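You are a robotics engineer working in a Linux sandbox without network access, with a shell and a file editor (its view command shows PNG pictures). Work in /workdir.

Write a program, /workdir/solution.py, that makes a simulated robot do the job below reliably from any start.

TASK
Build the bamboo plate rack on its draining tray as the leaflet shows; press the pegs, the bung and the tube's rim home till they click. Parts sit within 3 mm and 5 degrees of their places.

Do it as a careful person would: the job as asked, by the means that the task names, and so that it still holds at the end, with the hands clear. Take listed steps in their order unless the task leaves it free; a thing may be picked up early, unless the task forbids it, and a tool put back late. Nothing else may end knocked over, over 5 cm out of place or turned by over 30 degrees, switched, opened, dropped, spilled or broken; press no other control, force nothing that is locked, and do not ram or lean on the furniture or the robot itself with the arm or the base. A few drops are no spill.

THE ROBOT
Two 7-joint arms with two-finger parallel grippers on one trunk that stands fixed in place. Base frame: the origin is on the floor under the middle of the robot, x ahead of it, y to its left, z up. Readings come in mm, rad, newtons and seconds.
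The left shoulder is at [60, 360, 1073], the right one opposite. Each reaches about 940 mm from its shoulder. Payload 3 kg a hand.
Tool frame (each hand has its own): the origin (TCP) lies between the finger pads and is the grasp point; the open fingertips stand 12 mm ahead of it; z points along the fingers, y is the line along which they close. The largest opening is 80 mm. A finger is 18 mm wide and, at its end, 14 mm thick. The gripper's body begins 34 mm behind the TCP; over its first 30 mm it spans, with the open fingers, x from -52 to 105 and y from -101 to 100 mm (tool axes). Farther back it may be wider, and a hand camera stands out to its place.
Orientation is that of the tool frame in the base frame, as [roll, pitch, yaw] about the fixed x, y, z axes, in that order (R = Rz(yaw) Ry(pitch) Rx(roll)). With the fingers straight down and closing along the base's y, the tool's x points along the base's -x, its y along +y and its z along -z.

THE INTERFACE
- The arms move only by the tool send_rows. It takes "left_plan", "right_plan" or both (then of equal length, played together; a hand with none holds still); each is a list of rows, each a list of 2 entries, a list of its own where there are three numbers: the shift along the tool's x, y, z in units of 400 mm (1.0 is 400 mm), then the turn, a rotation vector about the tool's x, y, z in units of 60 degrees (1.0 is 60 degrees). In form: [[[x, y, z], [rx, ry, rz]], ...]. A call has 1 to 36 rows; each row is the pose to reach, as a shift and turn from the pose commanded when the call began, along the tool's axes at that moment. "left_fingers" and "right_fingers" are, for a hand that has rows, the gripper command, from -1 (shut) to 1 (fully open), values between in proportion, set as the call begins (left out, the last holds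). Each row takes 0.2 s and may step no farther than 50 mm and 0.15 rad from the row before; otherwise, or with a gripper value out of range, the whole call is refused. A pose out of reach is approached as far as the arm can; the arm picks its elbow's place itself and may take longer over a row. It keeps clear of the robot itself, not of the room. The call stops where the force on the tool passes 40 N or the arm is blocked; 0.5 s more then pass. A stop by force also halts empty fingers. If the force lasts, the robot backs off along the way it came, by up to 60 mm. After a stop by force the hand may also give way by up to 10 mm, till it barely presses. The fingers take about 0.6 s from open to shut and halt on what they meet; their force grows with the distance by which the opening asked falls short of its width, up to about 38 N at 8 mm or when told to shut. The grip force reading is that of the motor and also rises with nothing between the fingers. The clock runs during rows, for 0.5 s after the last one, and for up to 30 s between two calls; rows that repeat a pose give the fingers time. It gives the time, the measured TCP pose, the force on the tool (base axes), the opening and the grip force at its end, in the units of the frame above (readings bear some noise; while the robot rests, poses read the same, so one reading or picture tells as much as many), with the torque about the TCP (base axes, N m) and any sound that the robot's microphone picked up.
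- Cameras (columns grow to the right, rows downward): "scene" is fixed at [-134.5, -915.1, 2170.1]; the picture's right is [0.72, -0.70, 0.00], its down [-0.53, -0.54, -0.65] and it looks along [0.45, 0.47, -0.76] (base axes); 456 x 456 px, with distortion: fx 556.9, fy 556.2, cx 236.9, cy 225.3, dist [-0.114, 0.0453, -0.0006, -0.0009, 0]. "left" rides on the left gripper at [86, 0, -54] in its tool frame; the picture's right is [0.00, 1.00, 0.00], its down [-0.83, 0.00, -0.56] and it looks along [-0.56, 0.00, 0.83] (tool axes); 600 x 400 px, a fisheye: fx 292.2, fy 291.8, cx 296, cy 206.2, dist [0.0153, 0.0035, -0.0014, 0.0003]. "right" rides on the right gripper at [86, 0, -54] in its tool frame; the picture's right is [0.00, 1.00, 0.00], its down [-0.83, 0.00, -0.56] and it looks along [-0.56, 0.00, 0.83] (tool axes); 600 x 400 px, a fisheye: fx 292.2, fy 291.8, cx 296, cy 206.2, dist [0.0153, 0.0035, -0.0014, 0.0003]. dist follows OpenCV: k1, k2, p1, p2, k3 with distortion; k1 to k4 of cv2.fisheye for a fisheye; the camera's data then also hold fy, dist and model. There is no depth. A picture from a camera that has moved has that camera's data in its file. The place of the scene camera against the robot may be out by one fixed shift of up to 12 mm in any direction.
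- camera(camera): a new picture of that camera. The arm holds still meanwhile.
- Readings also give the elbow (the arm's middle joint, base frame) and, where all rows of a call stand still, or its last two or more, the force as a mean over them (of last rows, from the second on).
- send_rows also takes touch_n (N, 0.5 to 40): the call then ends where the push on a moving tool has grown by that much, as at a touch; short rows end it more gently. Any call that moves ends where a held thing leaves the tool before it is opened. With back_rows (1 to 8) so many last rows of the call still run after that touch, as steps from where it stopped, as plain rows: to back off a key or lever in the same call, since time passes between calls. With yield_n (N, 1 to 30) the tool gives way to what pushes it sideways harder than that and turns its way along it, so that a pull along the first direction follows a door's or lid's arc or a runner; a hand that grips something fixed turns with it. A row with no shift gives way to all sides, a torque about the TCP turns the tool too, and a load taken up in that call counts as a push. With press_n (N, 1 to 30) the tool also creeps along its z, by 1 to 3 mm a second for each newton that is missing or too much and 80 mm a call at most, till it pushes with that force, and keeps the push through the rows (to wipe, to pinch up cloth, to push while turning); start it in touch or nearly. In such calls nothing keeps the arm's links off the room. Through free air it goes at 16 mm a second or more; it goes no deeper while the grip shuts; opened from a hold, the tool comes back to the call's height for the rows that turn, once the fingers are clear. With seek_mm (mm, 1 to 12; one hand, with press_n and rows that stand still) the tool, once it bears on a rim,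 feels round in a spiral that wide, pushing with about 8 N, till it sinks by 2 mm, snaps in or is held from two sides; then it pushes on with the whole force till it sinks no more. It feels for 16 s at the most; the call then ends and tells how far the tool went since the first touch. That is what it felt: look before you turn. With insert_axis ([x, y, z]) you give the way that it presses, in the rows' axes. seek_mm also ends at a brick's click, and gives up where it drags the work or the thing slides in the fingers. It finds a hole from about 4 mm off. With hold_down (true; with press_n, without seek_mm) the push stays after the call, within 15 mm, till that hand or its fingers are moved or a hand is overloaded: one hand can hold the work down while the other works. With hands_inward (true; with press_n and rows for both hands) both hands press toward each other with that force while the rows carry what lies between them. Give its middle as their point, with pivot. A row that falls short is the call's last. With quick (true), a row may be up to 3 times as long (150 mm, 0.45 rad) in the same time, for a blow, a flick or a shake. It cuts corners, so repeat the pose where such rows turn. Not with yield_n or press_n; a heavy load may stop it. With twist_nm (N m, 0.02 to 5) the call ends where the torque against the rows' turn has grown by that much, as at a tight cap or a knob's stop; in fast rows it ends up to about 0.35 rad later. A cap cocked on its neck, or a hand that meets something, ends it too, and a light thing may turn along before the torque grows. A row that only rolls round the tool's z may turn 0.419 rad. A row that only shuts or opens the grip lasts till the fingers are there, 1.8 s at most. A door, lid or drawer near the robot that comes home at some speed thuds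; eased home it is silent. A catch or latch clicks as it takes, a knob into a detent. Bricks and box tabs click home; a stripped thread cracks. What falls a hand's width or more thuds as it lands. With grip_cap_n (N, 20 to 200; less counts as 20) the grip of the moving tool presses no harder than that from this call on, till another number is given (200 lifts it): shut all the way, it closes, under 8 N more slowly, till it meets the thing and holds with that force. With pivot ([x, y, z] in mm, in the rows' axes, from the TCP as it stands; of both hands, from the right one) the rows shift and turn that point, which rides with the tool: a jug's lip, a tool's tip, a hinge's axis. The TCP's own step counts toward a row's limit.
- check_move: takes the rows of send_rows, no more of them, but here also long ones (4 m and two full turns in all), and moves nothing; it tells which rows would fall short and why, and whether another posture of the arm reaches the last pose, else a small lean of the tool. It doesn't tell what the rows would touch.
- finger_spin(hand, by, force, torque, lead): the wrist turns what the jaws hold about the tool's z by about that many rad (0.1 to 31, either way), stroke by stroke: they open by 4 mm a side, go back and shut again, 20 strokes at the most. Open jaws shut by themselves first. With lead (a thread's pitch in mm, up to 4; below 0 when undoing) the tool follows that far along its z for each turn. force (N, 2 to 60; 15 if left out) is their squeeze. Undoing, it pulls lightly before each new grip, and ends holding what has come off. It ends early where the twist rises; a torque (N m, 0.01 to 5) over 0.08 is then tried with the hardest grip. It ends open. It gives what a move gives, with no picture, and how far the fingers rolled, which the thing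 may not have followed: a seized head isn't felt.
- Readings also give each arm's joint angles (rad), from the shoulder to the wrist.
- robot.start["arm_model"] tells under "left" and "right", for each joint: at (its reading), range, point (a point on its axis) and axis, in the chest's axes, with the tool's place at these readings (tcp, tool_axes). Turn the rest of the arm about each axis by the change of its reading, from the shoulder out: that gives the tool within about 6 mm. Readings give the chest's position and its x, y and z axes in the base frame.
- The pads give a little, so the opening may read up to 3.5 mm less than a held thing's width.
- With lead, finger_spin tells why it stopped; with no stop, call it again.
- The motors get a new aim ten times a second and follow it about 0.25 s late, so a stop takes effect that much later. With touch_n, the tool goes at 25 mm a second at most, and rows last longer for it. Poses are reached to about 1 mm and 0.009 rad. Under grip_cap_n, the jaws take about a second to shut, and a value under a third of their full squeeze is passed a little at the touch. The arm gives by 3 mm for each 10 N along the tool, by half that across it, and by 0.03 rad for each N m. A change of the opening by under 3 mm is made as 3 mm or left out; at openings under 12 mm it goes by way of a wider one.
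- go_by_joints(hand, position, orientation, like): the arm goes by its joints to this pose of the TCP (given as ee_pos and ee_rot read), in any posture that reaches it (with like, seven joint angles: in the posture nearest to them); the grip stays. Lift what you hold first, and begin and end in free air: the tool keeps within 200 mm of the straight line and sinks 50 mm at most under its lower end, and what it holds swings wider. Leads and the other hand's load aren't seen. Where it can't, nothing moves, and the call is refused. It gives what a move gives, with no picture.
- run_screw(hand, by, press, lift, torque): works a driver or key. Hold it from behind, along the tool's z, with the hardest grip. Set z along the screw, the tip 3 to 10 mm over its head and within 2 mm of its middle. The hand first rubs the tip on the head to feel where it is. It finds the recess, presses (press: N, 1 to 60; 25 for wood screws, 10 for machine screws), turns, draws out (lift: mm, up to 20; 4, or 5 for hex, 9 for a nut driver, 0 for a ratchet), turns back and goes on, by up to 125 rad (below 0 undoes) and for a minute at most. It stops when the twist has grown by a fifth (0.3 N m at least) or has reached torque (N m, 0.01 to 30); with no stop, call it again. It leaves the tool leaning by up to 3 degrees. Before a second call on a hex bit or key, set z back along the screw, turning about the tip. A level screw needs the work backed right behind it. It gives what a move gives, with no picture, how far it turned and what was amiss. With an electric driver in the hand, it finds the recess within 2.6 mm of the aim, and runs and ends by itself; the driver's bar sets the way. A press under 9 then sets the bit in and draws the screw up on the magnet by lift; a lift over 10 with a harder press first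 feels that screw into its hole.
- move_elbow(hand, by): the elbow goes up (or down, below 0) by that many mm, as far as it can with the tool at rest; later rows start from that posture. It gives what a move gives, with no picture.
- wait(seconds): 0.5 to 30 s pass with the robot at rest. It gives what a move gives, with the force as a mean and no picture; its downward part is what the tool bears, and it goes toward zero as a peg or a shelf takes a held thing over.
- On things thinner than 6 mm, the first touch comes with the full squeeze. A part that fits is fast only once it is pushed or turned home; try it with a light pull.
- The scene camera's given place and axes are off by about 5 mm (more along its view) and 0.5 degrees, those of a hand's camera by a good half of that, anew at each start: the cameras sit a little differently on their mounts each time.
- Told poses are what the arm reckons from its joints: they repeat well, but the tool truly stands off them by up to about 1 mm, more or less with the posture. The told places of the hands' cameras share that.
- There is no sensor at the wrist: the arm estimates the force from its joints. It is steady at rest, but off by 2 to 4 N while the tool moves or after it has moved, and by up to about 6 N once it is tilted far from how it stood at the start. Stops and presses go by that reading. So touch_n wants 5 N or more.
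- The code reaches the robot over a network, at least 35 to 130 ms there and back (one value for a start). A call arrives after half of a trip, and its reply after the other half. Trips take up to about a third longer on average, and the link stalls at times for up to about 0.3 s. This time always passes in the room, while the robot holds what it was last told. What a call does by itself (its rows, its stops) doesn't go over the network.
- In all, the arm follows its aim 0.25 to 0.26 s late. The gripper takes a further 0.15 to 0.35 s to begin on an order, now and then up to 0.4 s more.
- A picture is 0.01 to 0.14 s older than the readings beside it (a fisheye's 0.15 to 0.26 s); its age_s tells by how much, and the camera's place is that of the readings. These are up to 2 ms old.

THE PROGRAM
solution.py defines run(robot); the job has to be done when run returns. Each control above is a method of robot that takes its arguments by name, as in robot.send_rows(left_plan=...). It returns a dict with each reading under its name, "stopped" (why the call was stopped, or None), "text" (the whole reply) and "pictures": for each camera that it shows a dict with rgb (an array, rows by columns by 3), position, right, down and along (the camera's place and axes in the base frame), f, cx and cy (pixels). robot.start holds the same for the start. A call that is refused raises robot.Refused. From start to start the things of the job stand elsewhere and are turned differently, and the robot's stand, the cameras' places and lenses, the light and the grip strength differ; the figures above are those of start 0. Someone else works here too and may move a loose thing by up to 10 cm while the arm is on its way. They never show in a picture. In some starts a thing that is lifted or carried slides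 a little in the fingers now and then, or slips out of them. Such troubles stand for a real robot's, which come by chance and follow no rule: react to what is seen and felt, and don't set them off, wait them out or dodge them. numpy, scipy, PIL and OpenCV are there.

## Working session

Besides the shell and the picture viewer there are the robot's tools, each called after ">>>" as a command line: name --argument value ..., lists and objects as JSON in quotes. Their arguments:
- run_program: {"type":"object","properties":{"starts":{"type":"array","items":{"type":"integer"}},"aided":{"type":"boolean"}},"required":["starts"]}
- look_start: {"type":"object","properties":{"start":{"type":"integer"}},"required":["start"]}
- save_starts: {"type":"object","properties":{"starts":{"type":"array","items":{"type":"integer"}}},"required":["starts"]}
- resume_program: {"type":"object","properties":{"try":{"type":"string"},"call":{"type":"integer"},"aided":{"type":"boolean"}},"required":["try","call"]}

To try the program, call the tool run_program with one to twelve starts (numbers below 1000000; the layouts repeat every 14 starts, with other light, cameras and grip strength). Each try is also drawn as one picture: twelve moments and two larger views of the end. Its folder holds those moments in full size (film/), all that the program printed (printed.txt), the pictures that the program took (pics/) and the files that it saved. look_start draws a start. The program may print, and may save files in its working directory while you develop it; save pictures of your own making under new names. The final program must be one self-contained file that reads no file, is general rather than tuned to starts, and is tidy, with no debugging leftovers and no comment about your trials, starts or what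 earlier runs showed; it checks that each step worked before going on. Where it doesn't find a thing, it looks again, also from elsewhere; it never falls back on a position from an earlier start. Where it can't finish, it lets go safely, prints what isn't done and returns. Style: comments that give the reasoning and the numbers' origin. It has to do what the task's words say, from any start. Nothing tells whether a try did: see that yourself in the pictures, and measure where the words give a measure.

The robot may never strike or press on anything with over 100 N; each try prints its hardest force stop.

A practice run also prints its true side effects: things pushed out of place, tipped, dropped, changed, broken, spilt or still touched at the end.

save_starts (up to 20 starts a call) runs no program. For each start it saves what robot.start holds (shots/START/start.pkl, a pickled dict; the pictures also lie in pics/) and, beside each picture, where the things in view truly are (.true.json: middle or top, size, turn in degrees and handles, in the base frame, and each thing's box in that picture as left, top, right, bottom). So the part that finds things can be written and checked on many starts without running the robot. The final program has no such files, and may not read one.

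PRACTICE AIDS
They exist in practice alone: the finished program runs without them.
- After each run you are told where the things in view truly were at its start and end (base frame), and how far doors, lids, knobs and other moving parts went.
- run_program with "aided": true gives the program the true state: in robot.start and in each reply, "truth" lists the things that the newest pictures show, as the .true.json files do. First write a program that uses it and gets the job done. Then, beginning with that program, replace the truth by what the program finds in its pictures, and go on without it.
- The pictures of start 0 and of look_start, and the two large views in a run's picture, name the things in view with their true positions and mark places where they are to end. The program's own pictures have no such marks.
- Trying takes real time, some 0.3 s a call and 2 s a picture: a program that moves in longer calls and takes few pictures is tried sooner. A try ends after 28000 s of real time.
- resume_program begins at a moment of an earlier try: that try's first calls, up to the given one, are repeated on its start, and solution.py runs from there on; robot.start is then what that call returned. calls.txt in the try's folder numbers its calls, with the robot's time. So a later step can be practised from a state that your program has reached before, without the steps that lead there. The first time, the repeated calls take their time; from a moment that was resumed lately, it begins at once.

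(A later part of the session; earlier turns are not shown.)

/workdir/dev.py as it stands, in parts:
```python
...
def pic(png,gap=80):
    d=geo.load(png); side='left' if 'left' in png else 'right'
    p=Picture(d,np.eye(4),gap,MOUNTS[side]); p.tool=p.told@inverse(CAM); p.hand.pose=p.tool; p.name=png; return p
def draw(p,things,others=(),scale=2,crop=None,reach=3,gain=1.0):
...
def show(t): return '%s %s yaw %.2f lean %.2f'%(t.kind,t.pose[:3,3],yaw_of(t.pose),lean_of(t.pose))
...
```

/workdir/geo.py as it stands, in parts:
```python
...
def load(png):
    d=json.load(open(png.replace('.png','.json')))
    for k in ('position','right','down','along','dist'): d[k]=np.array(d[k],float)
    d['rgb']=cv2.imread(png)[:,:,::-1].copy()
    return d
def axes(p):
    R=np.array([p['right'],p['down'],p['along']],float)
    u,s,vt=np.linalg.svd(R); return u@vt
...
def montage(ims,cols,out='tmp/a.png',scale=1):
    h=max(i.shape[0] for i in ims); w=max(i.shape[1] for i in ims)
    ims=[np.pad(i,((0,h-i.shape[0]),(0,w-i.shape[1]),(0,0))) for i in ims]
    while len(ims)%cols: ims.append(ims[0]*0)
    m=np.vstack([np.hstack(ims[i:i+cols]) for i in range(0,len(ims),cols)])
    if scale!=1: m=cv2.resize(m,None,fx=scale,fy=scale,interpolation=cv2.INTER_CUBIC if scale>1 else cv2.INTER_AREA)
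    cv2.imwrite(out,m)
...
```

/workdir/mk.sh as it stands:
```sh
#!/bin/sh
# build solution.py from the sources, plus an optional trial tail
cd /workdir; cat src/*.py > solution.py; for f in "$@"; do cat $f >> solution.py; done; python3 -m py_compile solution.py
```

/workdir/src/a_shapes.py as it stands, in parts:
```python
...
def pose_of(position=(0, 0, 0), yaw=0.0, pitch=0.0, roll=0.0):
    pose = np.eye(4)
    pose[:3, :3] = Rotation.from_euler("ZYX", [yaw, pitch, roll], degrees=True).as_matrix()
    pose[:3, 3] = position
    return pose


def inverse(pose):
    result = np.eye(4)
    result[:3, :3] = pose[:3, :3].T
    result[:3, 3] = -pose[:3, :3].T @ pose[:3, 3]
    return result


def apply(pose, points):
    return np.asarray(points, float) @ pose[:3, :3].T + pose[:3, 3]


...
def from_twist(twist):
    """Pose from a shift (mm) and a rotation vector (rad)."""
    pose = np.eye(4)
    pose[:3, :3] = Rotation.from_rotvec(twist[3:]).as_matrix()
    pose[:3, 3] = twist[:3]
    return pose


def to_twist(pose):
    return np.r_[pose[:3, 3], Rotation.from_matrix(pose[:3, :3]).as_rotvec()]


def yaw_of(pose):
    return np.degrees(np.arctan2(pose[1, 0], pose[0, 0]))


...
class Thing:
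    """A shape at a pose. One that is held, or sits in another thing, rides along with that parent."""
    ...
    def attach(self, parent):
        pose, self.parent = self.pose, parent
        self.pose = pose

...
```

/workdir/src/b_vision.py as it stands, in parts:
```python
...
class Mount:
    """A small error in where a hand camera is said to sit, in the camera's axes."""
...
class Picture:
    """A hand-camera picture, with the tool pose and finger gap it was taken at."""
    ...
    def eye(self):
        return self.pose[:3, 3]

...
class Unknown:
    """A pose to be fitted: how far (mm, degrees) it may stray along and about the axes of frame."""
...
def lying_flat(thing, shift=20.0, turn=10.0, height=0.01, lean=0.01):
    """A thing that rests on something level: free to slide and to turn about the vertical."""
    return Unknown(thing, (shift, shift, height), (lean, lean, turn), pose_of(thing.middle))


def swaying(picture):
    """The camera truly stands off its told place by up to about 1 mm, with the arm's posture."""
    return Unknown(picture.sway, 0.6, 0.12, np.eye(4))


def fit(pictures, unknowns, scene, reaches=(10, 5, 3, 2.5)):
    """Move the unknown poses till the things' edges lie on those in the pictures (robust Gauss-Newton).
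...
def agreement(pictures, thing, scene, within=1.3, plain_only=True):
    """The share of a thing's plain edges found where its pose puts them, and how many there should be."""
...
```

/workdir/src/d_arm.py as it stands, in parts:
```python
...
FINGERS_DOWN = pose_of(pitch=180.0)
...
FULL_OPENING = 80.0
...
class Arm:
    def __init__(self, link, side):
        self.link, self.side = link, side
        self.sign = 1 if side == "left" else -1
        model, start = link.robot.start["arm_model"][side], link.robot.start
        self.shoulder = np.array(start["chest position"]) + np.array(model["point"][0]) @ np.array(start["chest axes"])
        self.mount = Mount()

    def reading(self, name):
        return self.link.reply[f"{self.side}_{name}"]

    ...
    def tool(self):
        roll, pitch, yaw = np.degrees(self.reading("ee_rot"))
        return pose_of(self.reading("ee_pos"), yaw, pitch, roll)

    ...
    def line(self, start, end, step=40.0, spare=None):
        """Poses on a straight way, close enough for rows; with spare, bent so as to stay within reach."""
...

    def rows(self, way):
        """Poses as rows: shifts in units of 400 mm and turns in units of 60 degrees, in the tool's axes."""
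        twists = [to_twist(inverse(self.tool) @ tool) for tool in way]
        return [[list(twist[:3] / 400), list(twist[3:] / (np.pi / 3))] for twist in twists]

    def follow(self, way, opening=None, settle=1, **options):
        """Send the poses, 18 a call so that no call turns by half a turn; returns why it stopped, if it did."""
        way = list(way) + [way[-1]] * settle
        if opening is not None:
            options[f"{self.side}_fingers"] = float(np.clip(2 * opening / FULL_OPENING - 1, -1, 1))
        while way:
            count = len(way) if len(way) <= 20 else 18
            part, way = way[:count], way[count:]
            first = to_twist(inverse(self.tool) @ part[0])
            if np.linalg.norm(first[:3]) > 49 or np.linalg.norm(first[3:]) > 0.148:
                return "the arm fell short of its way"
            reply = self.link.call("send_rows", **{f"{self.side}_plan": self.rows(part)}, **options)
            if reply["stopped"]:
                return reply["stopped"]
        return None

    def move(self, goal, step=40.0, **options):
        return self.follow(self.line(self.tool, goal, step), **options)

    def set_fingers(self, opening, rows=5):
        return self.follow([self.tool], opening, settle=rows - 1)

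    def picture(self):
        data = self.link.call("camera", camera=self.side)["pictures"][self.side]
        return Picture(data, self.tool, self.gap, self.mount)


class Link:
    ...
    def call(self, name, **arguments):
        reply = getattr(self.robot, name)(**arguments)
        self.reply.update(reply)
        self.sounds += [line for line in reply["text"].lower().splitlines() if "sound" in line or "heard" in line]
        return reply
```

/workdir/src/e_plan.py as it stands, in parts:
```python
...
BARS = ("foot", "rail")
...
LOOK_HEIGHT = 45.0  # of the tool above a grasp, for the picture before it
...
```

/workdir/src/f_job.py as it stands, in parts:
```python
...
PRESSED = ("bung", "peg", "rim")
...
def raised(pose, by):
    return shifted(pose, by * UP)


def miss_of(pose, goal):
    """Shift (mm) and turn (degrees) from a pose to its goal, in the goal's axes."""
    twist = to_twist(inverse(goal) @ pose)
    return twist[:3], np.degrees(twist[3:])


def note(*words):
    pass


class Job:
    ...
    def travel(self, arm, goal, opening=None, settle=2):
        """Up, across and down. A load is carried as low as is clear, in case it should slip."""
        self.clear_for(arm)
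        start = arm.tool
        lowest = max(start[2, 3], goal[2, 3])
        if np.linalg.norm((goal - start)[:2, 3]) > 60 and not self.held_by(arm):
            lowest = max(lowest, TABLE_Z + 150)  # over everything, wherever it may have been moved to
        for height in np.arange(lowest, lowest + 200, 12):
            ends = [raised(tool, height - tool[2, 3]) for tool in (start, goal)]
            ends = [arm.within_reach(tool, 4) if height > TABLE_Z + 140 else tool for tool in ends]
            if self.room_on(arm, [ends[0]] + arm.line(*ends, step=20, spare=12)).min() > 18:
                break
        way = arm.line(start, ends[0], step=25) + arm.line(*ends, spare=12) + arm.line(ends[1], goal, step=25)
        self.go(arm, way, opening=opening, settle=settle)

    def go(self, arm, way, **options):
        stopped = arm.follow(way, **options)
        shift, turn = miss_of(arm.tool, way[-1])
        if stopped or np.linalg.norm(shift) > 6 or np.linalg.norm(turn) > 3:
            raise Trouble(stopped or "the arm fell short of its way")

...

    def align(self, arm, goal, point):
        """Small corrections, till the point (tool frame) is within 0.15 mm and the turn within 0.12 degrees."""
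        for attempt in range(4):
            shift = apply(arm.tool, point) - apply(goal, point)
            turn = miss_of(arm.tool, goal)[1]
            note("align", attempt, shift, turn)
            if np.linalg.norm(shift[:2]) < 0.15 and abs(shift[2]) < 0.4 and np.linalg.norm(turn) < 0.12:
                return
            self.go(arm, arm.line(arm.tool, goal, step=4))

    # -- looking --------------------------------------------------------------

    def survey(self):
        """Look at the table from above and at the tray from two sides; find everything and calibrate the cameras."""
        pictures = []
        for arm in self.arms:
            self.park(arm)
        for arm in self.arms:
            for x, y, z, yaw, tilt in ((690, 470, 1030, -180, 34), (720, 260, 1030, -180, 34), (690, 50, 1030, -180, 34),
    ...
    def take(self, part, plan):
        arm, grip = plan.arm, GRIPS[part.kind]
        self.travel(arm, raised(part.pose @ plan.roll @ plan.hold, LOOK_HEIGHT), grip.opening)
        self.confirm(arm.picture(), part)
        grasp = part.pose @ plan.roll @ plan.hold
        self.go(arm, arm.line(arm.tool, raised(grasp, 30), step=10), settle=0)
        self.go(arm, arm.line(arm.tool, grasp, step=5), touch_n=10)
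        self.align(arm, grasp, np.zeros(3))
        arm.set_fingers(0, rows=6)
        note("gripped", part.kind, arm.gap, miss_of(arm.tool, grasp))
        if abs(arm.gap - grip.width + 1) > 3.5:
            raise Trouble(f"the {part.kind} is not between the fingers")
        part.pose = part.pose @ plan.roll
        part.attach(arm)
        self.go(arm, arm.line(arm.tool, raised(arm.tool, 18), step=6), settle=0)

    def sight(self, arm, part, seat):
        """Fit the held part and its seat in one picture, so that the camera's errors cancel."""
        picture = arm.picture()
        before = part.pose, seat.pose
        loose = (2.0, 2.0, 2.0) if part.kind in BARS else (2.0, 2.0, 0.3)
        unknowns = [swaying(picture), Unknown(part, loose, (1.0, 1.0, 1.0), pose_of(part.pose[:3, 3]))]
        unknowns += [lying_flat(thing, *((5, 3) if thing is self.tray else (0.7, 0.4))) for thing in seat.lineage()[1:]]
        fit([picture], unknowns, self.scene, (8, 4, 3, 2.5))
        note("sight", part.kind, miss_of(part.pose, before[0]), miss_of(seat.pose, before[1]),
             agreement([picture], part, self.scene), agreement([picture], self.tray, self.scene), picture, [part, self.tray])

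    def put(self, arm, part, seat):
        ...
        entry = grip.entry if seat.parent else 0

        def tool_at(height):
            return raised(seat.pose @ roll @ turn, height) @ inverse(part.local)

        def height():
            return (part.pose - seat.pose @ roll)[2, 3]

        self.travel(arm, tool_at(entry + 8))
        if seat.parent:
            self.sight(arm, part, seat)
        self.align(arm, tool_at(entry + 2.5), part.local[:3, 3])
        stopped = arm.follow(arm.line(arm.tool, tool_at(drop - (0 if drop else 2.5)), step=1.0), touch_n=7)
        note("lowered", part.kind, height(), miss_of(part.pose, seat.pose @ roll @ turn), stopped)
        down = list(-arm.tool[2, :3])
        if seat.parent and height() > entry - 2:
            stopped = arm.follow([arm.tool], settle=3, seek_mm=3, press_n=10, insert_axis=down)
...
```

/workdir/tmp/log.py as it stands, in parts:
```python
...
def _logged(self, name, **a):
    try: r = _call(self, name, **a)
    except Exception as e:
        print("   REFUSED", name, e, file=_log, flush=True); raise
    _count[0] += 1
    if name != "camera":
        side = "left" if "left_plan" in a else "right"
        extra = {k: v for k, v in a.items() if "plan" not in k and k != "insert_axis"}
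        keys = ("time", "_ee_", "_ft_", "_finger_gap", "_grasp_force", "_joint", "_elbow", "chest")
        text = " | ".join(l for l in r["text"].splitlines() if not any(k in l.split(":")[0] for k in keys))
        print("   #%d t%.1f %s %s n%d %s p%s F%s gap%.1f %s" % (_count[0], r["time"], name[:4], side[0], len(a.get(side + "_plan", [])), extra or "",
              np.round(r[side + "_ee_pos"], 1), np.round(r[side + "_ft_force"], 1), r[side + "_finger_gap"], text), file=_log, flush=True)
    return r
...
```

>>> resume_program --try "009_start0" --call 44

```text
start 0: the program ran to its end; ended at 171 s after 62 calls; force stops 0; side effects: none; picture: runs/011_start0/film.png
truly, at the start (base frame, mm): draining tray middle [781.0, -101.0, 751.0], turned -109.0 degrees; rack foot middle [652.0, 159.0, 752.0], turned -179.0 degrees; rack rail middle [743.0, 415.0, 751.0], turned 12.0 degrees; rack foot middle [771.0, 211.0, 752.0], turned 169.0 degrees; rack rail middle [684.0, 320.0, 751.0], turned -165.0 degrees; drain sieve middle [923.0, -425.0, 744.0], turned 175.0 degrees; chopstick tube middle [851.0, -526.0, 792.0], turned 49.0 degrees; rack peg middle [651.0, -349.0, 784.0], turned -82.0 degrees; rack peg middle [694.0, -343.0, 784.0], turned -82.0 degrees; rack peg middle [738.0, -336.0, 784.0], turned -82.0 degrees; rack peg middle [781.0, -330.0, 784.0], turned -82.0 degrees; rack peg middle [825.0, -323.0, 784.0], turned -82.0 degrees; rack peg middle [657.0, -393.0, 784.0], turned -82.0 degrees; rack peg middle [701.0, -386.0, 784.0], turned -82.0 degrees; rack peg middle [744.0, -380.0, 784.0], turned -82.0 degrees; rack peg middle [788.0, -373.0, 784.0], turned -82.0 degrees
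truly, at the end (base frame, mm): draining tray middle [782.0, -100.0, 751.0], turned -109.0 degrees; rack foot middle [652.0, 159.0, 752.0], turned -179.0 degrees; rack rail middle [743.0, 415.0, 751.0], turned 12.0 degrees; rack foot middle [771.0, 211.0, 752.0], turned 169.0 degrees; rack rail middle [684.0, 320.0, 751.0], turned -165.0 degrees; drain sieve middle [923.0, -425.0, 744.0], turned 175.0 degrees; chopstick tube middle [851.0, -526.0, 792.0], turned 49.0 degrees; rack peg middle [651.0, -349.0, 784.0], turned -82.0 degrees; rack peg middle [694.0, -343.0, 784.0], turned -82.0 degrees; rack peg middle [738.0, -336.0, 784.0], turned -82.0 degrees; rack peg middle [781.0, -330.0, 784.0], turned -82.0 degrees; rack peg middle [825.0, -323.0, 784.0], turned -82.0 degrees; rack peg middle [657.0, -393.0, 784.0], turned -82.0 degrees; rack peg middle [701.0, -386.0, 784.0], turned -82.0 degrees; rack peg middle [744.0, -380.0, 784.0], turned -82.0 degrees; rack peg middle [788.0, -373.0, 784.0], turned -82.0 degrees
```

```bash
cd /workdir && cat runs/011_start0/out.txt
```

```text
step 3 1.3
[-0.51 -0.08  0.3   0.32 -0.25  0.06] [-0.42 -0.07  0.27  0.14 -0.23 -0.05]
[-0.71 -0.18  0.32  0.33 -0.23  0.  ] [-0.22 -0.32  0.24  0.11 -0.23  0.  ]
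[-0.29 -0.02  0.26  0.38 -0.12  0.01] [-0.63 -0.15  0.22  0.14 -0.23 -0.05]
[-0.23 -0.21  0.54 -0.14 -0.24  0.13] [-0.05 -0.43  0.14  0.14 -0.23 -0.05]
[-0.92 -0.21 -0.14  0.21 -0.13  0.18] [-0.23 -0.54  0.28  0.26 -0.11 -0.05]
step 6 2.5
[-0.08 -0.33 -0.01  0.11 -0.06  0.15] [-0.8  -0.08 -0.32  0.31 -0.11 -0.05]
[ 0.25  0.   -0.02  0.19 -0.23  0.15] [-0.37 -0.25  0.39  0.26 -0.17 -0.05]
[-0.07 -0.5  -0.08  0.33 -0.26 -0.07] [-0.51 -1.25 -0.13  0.32 -0.23  0.05]
[ 0.46 -0.06 -0.37  0.1  -0.24  0.18] [-0.24  0.16 -0.42  0.2  -0.23  0.05]
[-0.17  0.19  0.26  0.05 -0.3  -0.03] [-0.13 -0.31  0.73  0.09  0.    0.15]
step 1.5 0.7
[-0.33 -0.3   0.38  0.17 -0.3   0.07] [-0.42 -0.42  0.37  0.27  0.    0.15]
[-0.87 -0.39  0.59  0.28 -0.36  0.2 ] [-0.49  0.    0.43  0.21  0.    0.15]
[-0.53 -0.22  0.75  0.14 -0.02  0.03] [-0.25 -0.14  0.57  0.21  0.    0.15]
[-0.44 -0.11  0.68  0.42 -0.14  0.07] [-0.77  0.23  0.85  0.21 -0.06  0.15]
[-0.15 -0.58  0.3   0.12 -0.17 -0.32] [-0.4  -0.28 -0.08  0.29  0.    0.1 ]
step 3 0
[-0.08 -0.54  0.59  0.29  0.    0.1 ] [-0.46 -0.08  0.11  0.29  0.    0.1 ]
[-0.52 -0.35  0.4   0.29  0.    0.1 ] [-0.31  0.    0.08  0.29  0.    0.1 ]
[-0.48 -0.54  0.52  0.29  0.    0.1 ] [-0.44 -0.53  0.57  0.29  0.    0.1 ]
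[-0.49 -0.02  0.04  0.29  0.    0.1 ] [-0.84  0.06  0.47  0.29  0.    0.1 ]
[-0.45 -0.53  0.43  0.29  0.    0.1 ] [-0.46 -0.36 -0.23  0.29  0.    0.1 ]
step 0 1.3
[-0.57 -0.56 -0.07  0.11 -0.29  0.15] [-0.52 -0.45 -0.14  0.03 -0.23 -0.05]
[-0.33 -0.39 -0.05  0.12 -0.29 -0.09] [-0.46 -0.39  0.22  0.03 -0.23 -0.05]
[-0.56 -0.36  0.17  0.08 -0.34  0.2 ] [-0.53 -0.49  0.3   0.21 -0.11  0.15]
[-0.56 -0.36  0.17  0.13 -0.19 -0.23] [-0.6  -0.37  0.26  0.27 -0.11  0.15]
[ 0.04  0.12  0.36 -0.01 -0.14 -0.01] [-0.46 -0.39  0.22 -0.15 -0.23  0.05]
descent
[-0.53 -0.36  0.07 -0.15 -0.23  0.05] [-0.33 -0.12  0.29 -0.03 -0.23  0.05]
[-0.51  0.03  0.19 -0.15 -0.23  0.05] [-0.55 -0.1   0.51 -0.15 -0.23  0.05]
[-0.41  0.12  0.25 -0.15 -0.23  0.05] [-0.26 -0.23  0.33 -0.15 -0.23  0.05]
[-0.34 -0.02  0.51 -0.15 -0.23  0.05] [-0.43 -0.2   0.24 -0.15 -0.23  0.05]
```

```bash
cd /workdir && ./py - <<'E'
s=open('src/d_arm.py').read()
s=s.replace('''        self.mount = Mount()

    def reading''','''        self.mount = Mount()
        self.aim = self.tool  # the commanded pose, which rows start from

    def reading''')
old=s[s.index('    def rows(self, way):'):s.index('    def picture(self):')]
new='''    def rows(self, way):
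        """Poses as rows: shifts in units of 400 mm and turns in units of 60 degrees, in the tool's axes."""
        twists = [to_twist(inverse(self.aim) @ tool) for tool in way]
        return [[list(twist[:3] / 400), list(twist[3:] / (np.pi / 3))] for twist in twists]

    def follow(self, way, opening=None, settle=0, **options):
        """Send the poses, 20 a call so that no call turns by half a turn; returns why it stopped, if it did."""
        way = list(way) + [way[-1]] * settle
        if opening is not None:
            options[f"{self.side}_fingers"] = float(np.clip(2 * opening / FULL_OPENING - 1, -1, 1))
        for first in range(0, len(way), 20):
            part = way[first:first + 20]
            step = to_twist(inverse(self.aim) @ part[0])
            if np.linalg.norm(step[:3]) > 49 or np.linalg.norm(step[3:]) > 0.148:
                return "the arm fell short of its way"
            stopped = self.link.call("send_rows", **{f"{self.side}_plan": self.rows(part)}, **options)["stopped"]
            # The commanded pose is never told. Readings scatter about it by 0.3 mm, so they only nudge
            # its estimate, unless a stop or a press has put it somewhere else.
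            miss = to_twist(inverse(part[-1]) @ self.tool)
            near = not stopped and np.linalg.norm(miss[:3]) < 1.5 and np.linalg.norm(miss[3:]) < 0.012
            self.aim = part[-1] @ from_twist(0.3 * miss) if near else self.tool
            if stopped:
                return stopped
        return None

    def move(self, goal, step=40.0, **options):
        return self.follow(self.line(self.aim, goal, step), **options)

    def set_fingers(self, opening):
        return self.follow([self.aim], opening, settle=4)

'''
s=s.replace(old,new)
s=s.replace('''        self.sounds += [line for line in reply["text"].lower().splitlines() if "sound" in line or "heard" in line]
''','''        self.sounds += [line for line in reply["text"].splitlines() if line.startswith("heard")]
''')
open('src/d_arm.py','w').write(s)

s=open('src/f_job.py').read()
s=s.replace("start = arm.tool\n","start = arm.aim\n")
old=s[s.index('    def align('):s.index('    # -- looking')]
s=s.replace(old,'')
old=s[s.index("        self.go(arm, arm.line(arm.tool, raised(grasp, 30)"):s.index('        note("gripped"')]
s=s.replace(old,'''        self.go(arm, arm.line(arm.aim, raised(grasp, 32), step=10))
        self.go(arm, arm.line(arm.aim, grasp, step=4), touch_n=10)
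        arm.set_fingers(0)
''')
s=s.replace("self.go(arm, arm.line(arm.tool, raised(arm.tool, 18), step=6), settle=0)","self.go(arm, arm.line(arm.aim, raised(arm.aim, 18), step=6))")
old=s[s.index("        self.travel(arm, tool_at(entry + 8))"):s.index('        picture = arm.picture()\n        fit([picture], [swaying(picture), lying_flat(self.tray, 3, 2)')]
s=s.replace(old,'''        # The arm ignores turns under half a degree, so a bar arrives turned by more and is then turned true.
        askew = pose_of(yaw=1.5 * (part.kind in BARS))
        self.travel(arm, raised(seat.pose @ askew @ roll @ turn, entry + 8) @ inverse(part.local))
        if seat.parent:
            self.sight(arm, part, seat)
        self.go(arm, [tool_at(entry + 2.5)], settle=1)
        note("ready", miss_of(part.pose, seat.pose @ roll @ turn))
        stopped = arm.move(tool_at(drop - (0 if drop else 2.5)), step=1.1, touch_n=7)
        note("lowered", part.kind, miss_of(part.pose, seat.pose @ roll @ turn), bool(stopped))
        down = list(-arm.tool[2, :3])
        if seat.parent and height() > entry - 2:
            stopped = arm.follow([arm.aim], settle=3, seek_mm=3, press_n=10, insert_axis=down)
            note("sought", part.kind, miss_of(part.pose, seat.pose @ roll @ turn))
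        if seat.parent and part.kind in PRESSED:
            self.link.sounds.clear()
            stopped = arm.move(raised(arm.aim, -22), step=1.2, touch_n=28)
            note("pressed", part.kind, miss_of(part.pose, seat.pose @ roll @ turn), self.link.sounds)
        arm.set_fingers(grip.opening)
        part.attach(seat.parent)
        part.pose = seat.pose @ turn
        arm.move(raised(arm.aim, LOOK_HEIGHT), step=23, settle=2)
''')
open('src/f_job.py','w').write(s)
s=open('tmp/log.py').read()
s=s.replace('keys = ("time",','keys = ("mean force", "allow a turn", "time",').replace('''        print("   #%d''','''        text = text.replace("the force on the tool changed by as much as was asked; the commanded pose now lies on the row's line, as far along as the tool got", "TOUCH")
        extra = {k.replace(side + "_", ""): (round(v, 2) if isinstance(v, float) else v) for k, v in extra.items()}
        print("   #%d''')
open('tmp/log.py','w').write(s)
E
./mk.sh tmp/log.py
```

```text
(no output)
```

>>> run_program --starts '[0]'

```text
start 0: the program ran to its end; ended at 265 s after 89 calls; force stops 0; side effects: none; picture: runs/012_start0/film.png
truly, at the start (base frame, mm): draining tray middle [781.0, -101.0, 751.0], turned -109.0 degrees; rack foot middle [652.0, 159.0, 752.0], turned -179.0 degrees; rack rail middle [743.0, 415.0, 751.0], turned 12.0 degrees; rack foot middle [771.0, 211.0, 752.0], turned 169.0 degrees; rack rail middle [684.0, 320.0, 751.0], turned -165.0 degrees; drain sieve middle [923.0, -425.0, 744.0], turned 175.0 degrees; chopstick tube middle [851.0, -526.0, 792.0], turned 49.0 degrees; rack peg middle [651.0, -349.0, 784.0], turned -82.0 degrees; rack peg middle [694.0, -343.0, 784.0], turned -82.0 degrees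; rack peg middle [738.0, -336.0, 784.0], turned -82.0 degrees; rack peg middle [781.0, -330.0, 784.0], turned -82.0 degrees; rack peg middle [825.0, -323.0, 784.0], turned -82.0 degrees; rack peg middle [657.0, -393.0, 784.0], turned -82.0 degrees; rack peg middle [701.0, -386.0, 784.0], turned -82.0 degrees; rack peg middle [744.0, -380.0, 784.0], turned -82.0 degrees; rack peg middle [788.0, -373.0, 784.0], turned -82.0 degrees
truly, at the end (base frame, mm): draining tray middle [785.0, -91.0, 751.0], turned -109.0 degrees; rack foot middle [828.0, 35.0, 756.0], turned -19.0 degrees; rack rail middle [650.0, 54.0, 752.0], turned -88.0 degrees; rack foot middle [761.0, -158.0, 762.0], turned 161.0 degrees; rack rail middle [684.0, 320.0, 751.0], turned -165.0 degrees; drain sieve middle [923.0, -425.0, 744.0], turned 175.0 degrees; chopstick tube middle [851.0, -526.0, 792.0], turned 49.0 degrees; rack peg middle [651.0, -349.0, 784.0], turned -82.0 degrees; rack peg middle [694.0, -343.0, 784.0], turned -82.0 degrees; rack peg middle [738.0, -336.0, 784.0], turned -82.0 degrees; rack peg middle [781.0, -330.0, 784.0], turned -82.0 degrees; rack peg middle [825.0, -323.0, 784.0], turned -82.0 degrees; rack peg middle [657.0, -393.0, 784.0], turned -82.0 degrees; rack peg middle [701.0, -386.0, 784.0], turned -82.0 degrees; rack peg middle [744.0, -380.0, 784.0], turned -82.0 degrees; rack peg middle [788.0, -373.0, 784.0], turned -82.0 degrees
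Not finished: the rail is not where it was
```

```bash
cd /workdir && tail -n +16 runs/012_start0/log.txt | grep -v '^   #.*gap[0-9.]* $' | cut -c1-250
```

```text
plan bung right 0.00 [0.04 0.   0.  ] [ 0.   0.  21.5] True
confirm bung ([ 0.58 -1.34 -0.  ] [-0. -0. -0.]) 1.00 41.09 pic27 (bung)
gripped bung 19.70 ([-0.19 -0.28  0.6 ] [ 0.09 -0.11 -0.06])
sight bung ([ 2.17 -1.15  0.07] [ 0.06 -0.26  0.  ]) ([ 1.1   2.38 -0.  ] [0.   0.   0.09]) (1.00 26.36) (0.96 113.57) pic33 (bung tray)
ready ([ 0.15 -0.12 10.46] [ 0.18 -0.15 -0.03])
   #35 t82.3 send r n12 {'touch_n': 7} p[ 693.7 -200.4  766.1] F[ 1.3 -1.3  1.3] gap20.6 stopped in row 12 (right hand): TOUCH
lowered bung ([0.29 0.17 2.26] [ 0.06 -0.15 -0.03]) True
   #36 t85.4 send r n19 {'touch_n': 28} p[ 694.1 -200.   764.7] F[ 2.8 -1.   0.5] gap20.5 heard: snap | stopped in row 13 (right hand): TOUCH
pressed bung ([0.44 0.79 0.86] [ 0.25 -0.27 -0.03]) (heard: snap)
placed bung ([-0.05  0.22 -0.1 ] [-0.13 -0.11 -0.  ]) (0.85 39.47) pic39 (bung tray)
plan foot left 0.26 [ 0.91 20.   -0.  ] [15.    0.   21.35] True
confirm foot ([-0.4   1.46 -0.  ] [-0.  0.  0.]) 0.99 133.54 pic44 (foot)
gripped foot 19.40 ([-0.05  0.4   0.04] [ 0.08 -0.12  0.02])
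sight foot ([ 0.83  0.03 -1.04] [-0.56 -0.88  0.08]) ([-3.38  1.65 -0.  ] [-0.  0.  0.]) (0.96 66.66) (0.64 64.28) pic51 (foot tray)
ready ([ 0.28 -0.31  8.55] [ 0.2  -0.13  0.23])
   #53 t119.2 send l n11 {'touch_n': 7} p[809.7  30.  771.3] F[0.3 0.1 3.8] gap19.2 stopped in row 8 (left hand): TOUCH
lowered foot ([0.31 0.21 6.09] [ 0.2  -0.36  0.18]) True
   #54 t123.8 send l n4 {'seek_mm': 3, 'press_n': 10} p[809.9  33.1 765.3] F[-1.1 -0.2  3. ] gap19.2 the left tool went since the first touch: [-0.2, 3.1, -5.8] | stopped in row 4 (left hand): it sank and bears again, or is held from two sides; the c
sought foot ([ 1.02 -3.21  0.15] [-0.77 -0.13  0.31])
placed foot ([-0.23  0.01 -0.35] [ 0.05 -0.67 -0.02]) (0.02 124.06) pic57 (foot tray)
plan foot left 0.63 [-191.58   27.     -0.  ] [30.    0.   21.78] True
confirm foot ([ 0.66 -0.6  -0.  ] [-0.    0.    0.06]) 0.98 134.17 pic59 (foot)
gripped foot 19.50 ([0.27 0.16 0.45] [-0.23  0.27  0.05])
sight foot ([-0.64  0.02 -1.18] [-0.03  0.01 -0.21]) ([0.44 2.18 0.  ] [-0.  -0.   0.1]) (0.51 87.34) (0.55 110.00) pic65 (foot tray)
ready ([-0.77 -0.11  8.48] [-0.03 -0.04  0.22])
   #67 t144.9 send l n11 {'touch_n': 7} p[ 732.7 -145.1  771.3] F[0.6 0.  2.5] gap19.5 stopped in row 9 (left hand): TOUCH
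lowered foot ([-0.79  0.21  5.61] [-0.03  0.02  0.22]) True
   #68 t162.1 send l n4 {'seek_mm': 3, 'press_n': 10} p[ 732.9 -148.   771.2] F[ 1.1  0.5 11.2] gap19.5 the left tool went since the first touch: [0.2, -2.7, -0.2]
sought foot ([-2.12  3.1   5.79] [-0.03  0.53 -0.18])
placed foot ([0.9  1.48 3.56] [-0.08 -0.6  -0.01]) (0.49 134.79) pic71 (foot tray)
plan rail left 2.36 [11.9 -0.   0. ] [ 0.  0. 18.] False
confirm rail ([-1.31  1.69 -0.  ] [-0.   0.  -0.1]) 0.96 272.82 pic74 (rail)
gripped rail 21.80 ([-0.44  0.35  0.2 ] [-0.09 -0.    0.08])
ready ([-0.49 -0.61  2.4 ] [-0.18  0.17 -0.02])
lowered rail ([0.23 0.13 0.2 ] [-0.07  0.11 -0.02]) False
placed rail ([-0.29  0.1  -0.34] [ 0.06 -0.04 -0.21]) (0.82 271.00) pic84 (rail tray)
plan rail right 0.46 [89.79 -0.    0.  ] [75. -0. 18.] True
confirm rail ([0. 0. 0.] [0. 0. 0.]) 0.00 237.73 pic89 (rail)
```

```bash
cd /workdir && cat >> dev.py <<'E'
import pickle
def shots(run):
    out=[]
    files=sorted(glob.glob(f'/workdir/runs/{run}*/shots.pkl')); folder=os.path.dirname(files[0])
    for s in pickle.load(open(files[0],'rb')):
        f=glob.glob(f'{folder}/pics/{s["number"]:03d}_*.png')[0]
        m=Mount(); m.local=s['mount']; p=Picture(geo.load(f),s['tool'],s['gap'],m); p.sway.local=s['sway']; p.name=f
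        scene=[Thing(k,pose) for k,pose,_ in s['scene']]
        for t,(k,pose,par) in zip(scene,s['scene']):
            t.held=isinstance(par,str)
            if isinstance(par,int): t.attach(scene[par])
        p.scene=scene; p.what=s['what']; p.kind=s['kind']; p.number=s['number']; out.append(p)
    return out
def view(run,numbers,scale=1.5,cols=2,gain=1.3):
    ps={p.number:p for p in shots(run)}; ims=[]
    for n in numbers:
        p=ps[n]; im=draw(p,[t for t in p.scene if t.kind!='leaflet'],scale=scale,gain=gain)
        cv2.putText(im,f'{n} {p.what} {p.kind}',(5,22),0,0.7,(0,0,255),2); ims.append(im)
    montage(ims,cols)
E
cat > v.py <<'E'
from dev import *
a=sys.argv[1:]; ns=[int(x) for x in a[1:]]
view(a[0],ns,scale=1.5 if len(ns)<=4 else 1.0,cols=2 if len(ns)<=4 else 3)
E
./py v.py 012 51 57 65 89
```

```text
Traceback (most recent call last):
  File "/workdir/v.py", line 3, in <module>
    view(a[0],ns,scale=1.5 if len(ns)<=4 else 1.0,cols=2 if len(ns)<=4 else 3)
    ~~~~^^^^^^^^^^^^^^^^^^^^^^^^^^^^^^^^^^^^^^^^^^^^^^^^^^^^^^^^^^^^^^^^^^^^^^
  File "/workdir/dev.py", line 61, in view
    ps={p.number:p for p in shots(run)}; ims=[]
                            ~~~~~^^^^^
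  File "/workdir/dev.py", line 52, in shots
    f=glob.glob(f'{folder}/pics/{s["number"]:03d}_*.png')[0]
      ~~~~~~~~~~~~~~~~~~~~~~~~~~~~~~~~~~~~~~~~~~~~~~~~~~~^^^
IndexError: list index out of range
```

View /workdir/tmp/a.png

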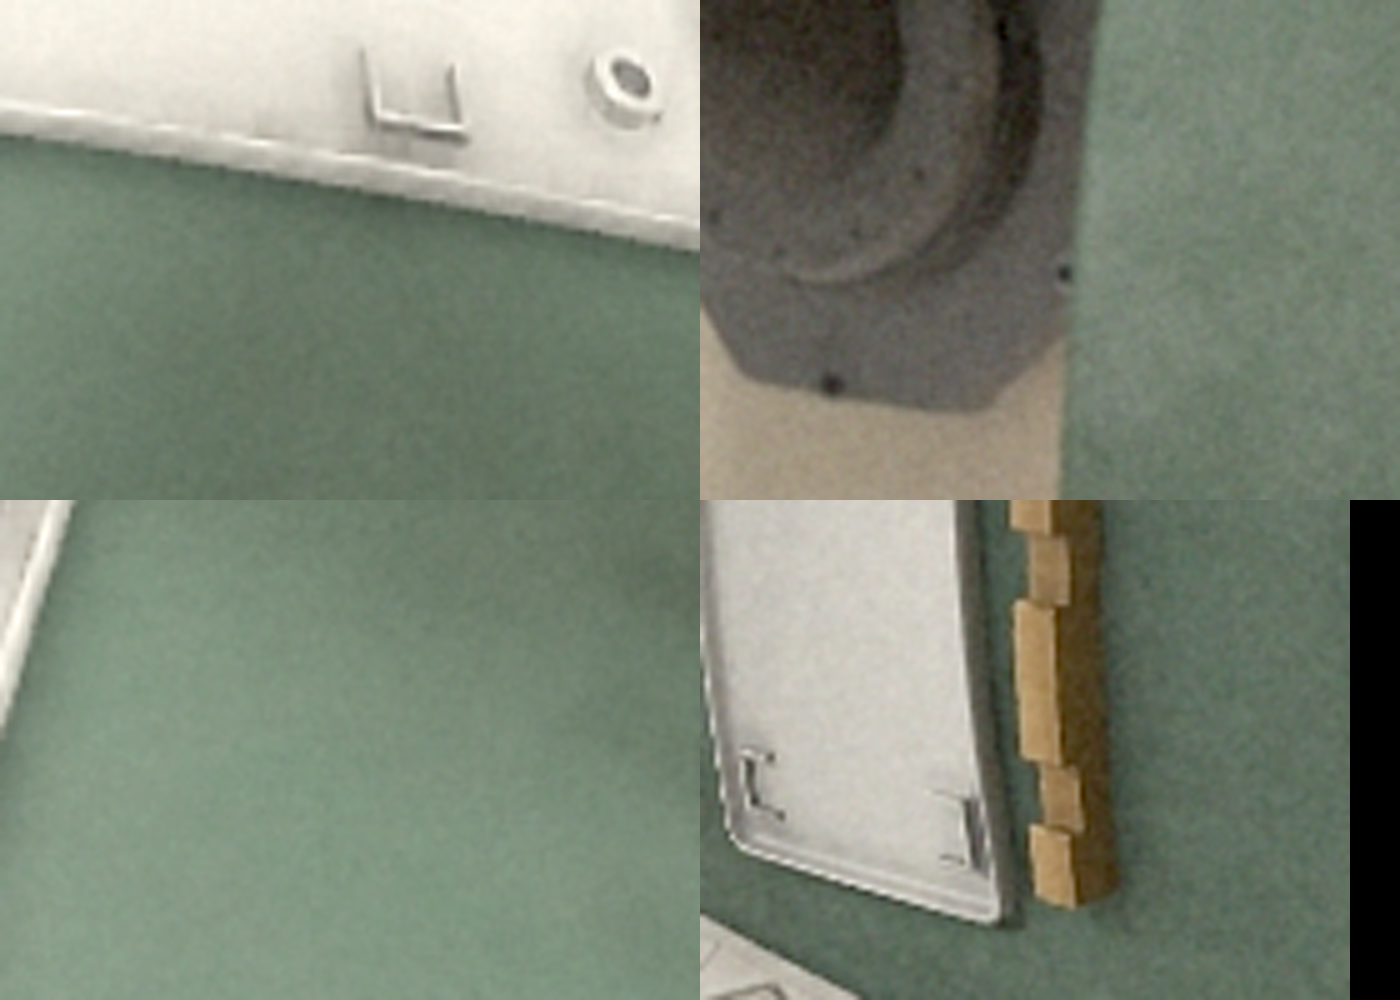

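```bash
cd /workdir && ls runs/012_start0/pics | grep png | tr '\n' ' '; grep -n -o 'pic[0-9]*' runs/012_start0/log.txt | tr '\n' ' '; head -12 runs/012_start0/calls.txt
```

```text
000_left.png 000_right.png 000_scene.png 006_left.png 009_left.png 011_left.png 014_left.png 016_left.png 022_right.png 024_right.png 027_right.png 029_right.png 032_right.png 035_right.png 042_right.png 050_right.png 057_left.png 066_left.png 074_left.png 076_left.png 083_left.png 091_left.png 095_left.png 106_left.png 112_right.png 18:pic27 25:pic33 34:pic39 40:pic44 48:pic51 57:pic57 60:pic59 67:pic65 76:pic71 80:pic74 93:pic84 99:pic89 1 2.8 s send_rows
2 4.5 s send_rows
3 9.1 s send_rows
4 11.7 s send_rows
5 11.8 s camera
6 14.3 s send_rows
7 14.4 s camera
8 16.9 s send_rows
9 17.0 s camera
10 21.6 s send_rows
11 21.6 s camera
12 25.6 s send_rows
```

```bash
cd /workdir && ./py - <<'E'
s=open('dev.py').read()
s=s.replace("""        f=glob.glob(f'{folder}/pics/{s["number"]:03d}_*.png')[0]
""","""        f=names[s['number']]
""").replace("""    for s in pickle.load(open(files[0],'rb')):
""","""    cams=[int(l.split()[0]) for l in open(folder+'/calls.txt') if l.strip().endswith('camera')]
    pngs=sorted([f for f in glob.glob(folder+'/pics/*.png') if '/000_' not in f],key=lambda f:int(os.path.basename(f).split('_')[0]))
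    names=dict(zip(cams,pngs))
    for s in pickle.load(open(files[0],'rb')):
""")
open('dev.py','w').write(s)
E
./py v.py 012 51 57 65 89
```

```text
(no output)
```

View /workdir/tmp/a.png

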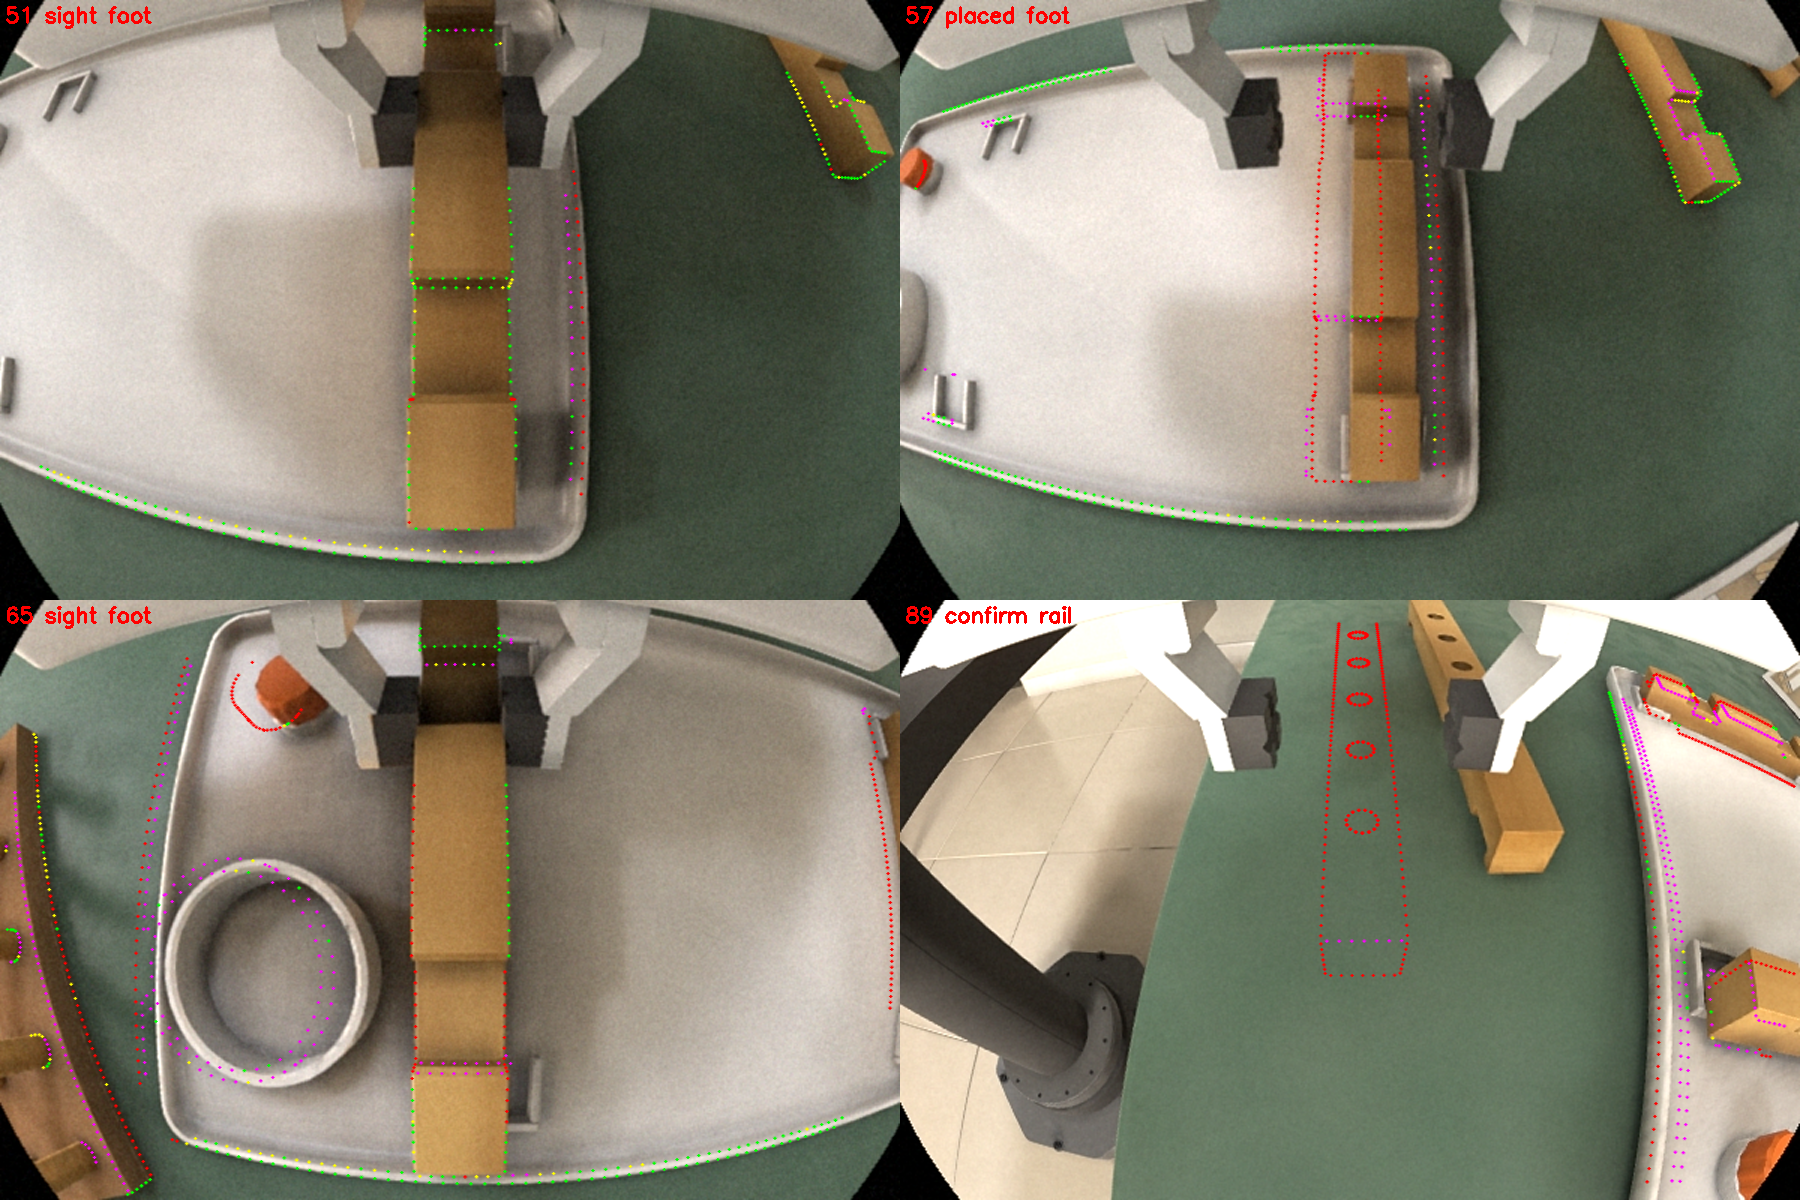

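```bash
cd /workdir && cat > tmp/t6.py <<'E'
from dev import *
ps=shots('012')
scene0=ps[0].scene
folder='runs/012_start0/pics/'
M={'left':[p for p in ps if 'left' in p.name][0].mount,'right':ps[0].mount}
for k in M: print(k,to_twist(M[k].local)*[1,1,1,57.3,57.3,57.3])
def single(p,scene,reaches):
    p.sway.local=np.eye(4)
    roots=[t for t in scene if t.parent is None and t.kind in('tray','rail','foot','holder') and not getattr(t,'held',0)]
    fit([p],[Unknown(p.sway,6,1,np.eye(4))]+[lying_flat(t,3,1) for t in roots],scene,reaches)
    told=p.told@p.mount.local
    n=sum(agreement([p],t,scene)[1] for t in roots); h=sum(np.prod(agreement([p],t,scene)) for t in roots)
    rv=Rotation.from_matrix(p.pose[:3,:3]@told[:3,:3].T).as_rotvec()@p.tool[:3,:3]*57.3
    print(os.path.basename(p.name),'height %.0f'%(told[2,3]-740),'dz %.2f'%(p.eye[2]-told[2,3]),'turn(tool)',rv,'agree %.2f of %.0f'%(h/n,n))
for f in sorted(glob.glob(folder+'*.png'))[3:13]:
    p=pic(f); p.mount=M['left' if 'left' in f else 'right']
    sc=shots('012')[0].scene if 0 else [Thing(t.kind,t.pose) for t in scene0]
    single(p,sc,(6,4,3))
for p in ps:
    single(p,p.scene,(30,20,12,6,4,3))
E
./py tmp/t6.py
```

```text
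left [ 1.21 -1.13 -3.9   0.09  0.34  0.06]
right [ 2.12  0.18 -3.09 -0.15 -0.01  0.19]
006_left.png height 387 dz 1.48 turn(tool) [ 0.3   0.12 -0.03] agree 0.90 of 506
009_left.png height 387 dz -0.21 turn(tool) [-0.02 -0.43 -0.16] agree 0.90 of 632
011_left.png height 387 dz -0.49 turn(tool) [ 0.22 -0.08  0.09] agree 0.93 of 599
014_left.png height 282 dz 0.07 turn(tool) [-0.42  0.13  0.07] agree 0.80 of 315
016_left.png height 275 dz -0.06 turn(tool) [-0.05 -0.18 -0.02] agree 0.93 of 715
022_right.png height 387 dz 0.11 turn(tool) [0.01 0.1  0.17] agree 0.97 of 179
024_right.png height 387 dz -1.12 turn(tool) [0.09 0.13 0.08] agree 0.85 of 359
027_right.png height 387 dz -0.56 turn(tool) [ 0.23 -0.19  0.08] agree 0.96 of 594
029_right.png height 282 dz 0.29 turn(tool) [-0.13 -0.1  -0.15] agree 0.99 of 300
032_right.png height 275 dz -0.77 turn(tool) [-0.07 -0.32 -0.03] agree 0.96 of 544
035_right.png height 123 dz -0.43 turn(tool) [ 0.02 -0.04 -0.12] agree 0.98 of 137
042_right.png height 97 dz -0.05 turn(tool) [-0.06  0.12  0.08] agree 0.93 of 168
050_right.png height 127 dz -0.14 turn(tool) [-0.06 -0.    0.08] agree 0.99 of 206
057_left.png height 150 dz 0.17 turn(tool) [-0.07 -0.04  0.04] agree 0.92 of 470
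066_left.png height 122 dz 2.60 turn(tool) [-0.27  0.39  0.05] agree 1.00 of 94
074_left.png height 154 dz -0.53 turn(tool) [ 0.01 -0.21  0.12] agree 0.93 of 193
076_left.png height 157 dz 0.66 turn(tool) [-0.13  0.2   0.24] agree 0.87 of 442
083_left.png height 130 dz -0.30 turn(tool) [-0.04  0.02 -0.1 ] agree 0.96 of 176
091_left.png height 161 dz -1.34 turn(tool) [-2.27  0.48 -0.43] agree 0.62 of 258
095_left.png height 121 dz 0.38 turn(tool) [ 0.36  0.09 -0.07] agree 0.95 of 479
106_left.png height 117 dz -0.22 turn(tool) [-0.05 -0.03  0.01] agree 0.81 of 339
112_right.png height 120 dz 5.85 turn(tool) [0.15 1.91 0.18] agree 0.24 of 283
```

```bash
cd /workdir && cat > tmp/t6.py <<'E'
from dev import *
ps=shots('012')
for p in ps[:5]:
    print(p.number,p.what,show(p.scene[0]),'tool',p.tool[:3,3],'yaw %.0f'%yaw_of(p.tool@FINGERS_DOWN))
for t in ps[0].scene:
    if t.kind!='peg': print(show(t))
ims=[]
for p in ps[:3]:
    b=[t for t in p.scene if t.kind=='bung']
    print(apply(inverse(p.tool),b[0].pose[:3,3]))
    im=draw(p,b,p.scene,scale=5,crop=130,gain=1.3); ims.append(im)
montage(ims,3)
E
./py tmp/t6.py
```

```text
27 confirm tray [ 781.3  -101.79  740.  ] yaw -108.90 lean 0.00 tool [ 594.7 -163.2  805.7] yaw 0
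33 sight tray [ 783.04 -103.46  740.  ] yaw -108.81 lean 0.00 tool [ 692.2 -200.8  780. ] yaw -34
39 placed tray [ 783.45 -103.99  740.  ] yaw -108.70 lean 0.00 tool [ 694.  -200.5  809.5] yaw -34
44 confirm tray [ 783.45 -103.99  740.  ] yaw -108.70 lean 0.00 tool [666.9 159.3 806.7] yaw 1
51 sight tray [ 780.78 -101.35  740.  ] yaw -108.70 lean 0.00 tool [811.9  27.2 777.9] yaw 163
tray [ 781.3  -101.79  740.  ] yaw -108.90 lean 0.00
leaflet [980.  -6. 740.] yaw -8.00 lean 0.00
tube [ 849.47 -527.78  740.  ] yaw 0.52 lean 0.00
holder [ 740.21 -358.61  740.  ] yaw 8.28 lean 0.00
rail [743.88 415.69 740.  ] yaw 11.90 lean 0.00
rail [684.8  320.93 740.  ] yaw 14.67 lean 0.00
foot [771.62 210.94 740.  ] yaw 168.42 lean 0.00
foot [651.89 159.11 740.  ] yaw 0.91 lean 0.00
bung [ 594.91 -164.62  740.  ] yaw 0.04 lean 0.00
rim [ 601.83 -473.6   740.  ] yaw 89.97 lean 0.00
sieve [ 921.7  -425.68  740.  ] yaw 0.04 lean 0.00
[-0.08 -1.32 65.7 ]
[-1.94 -0.84 20.84]
[-2.64 -0.92 66.57]
```

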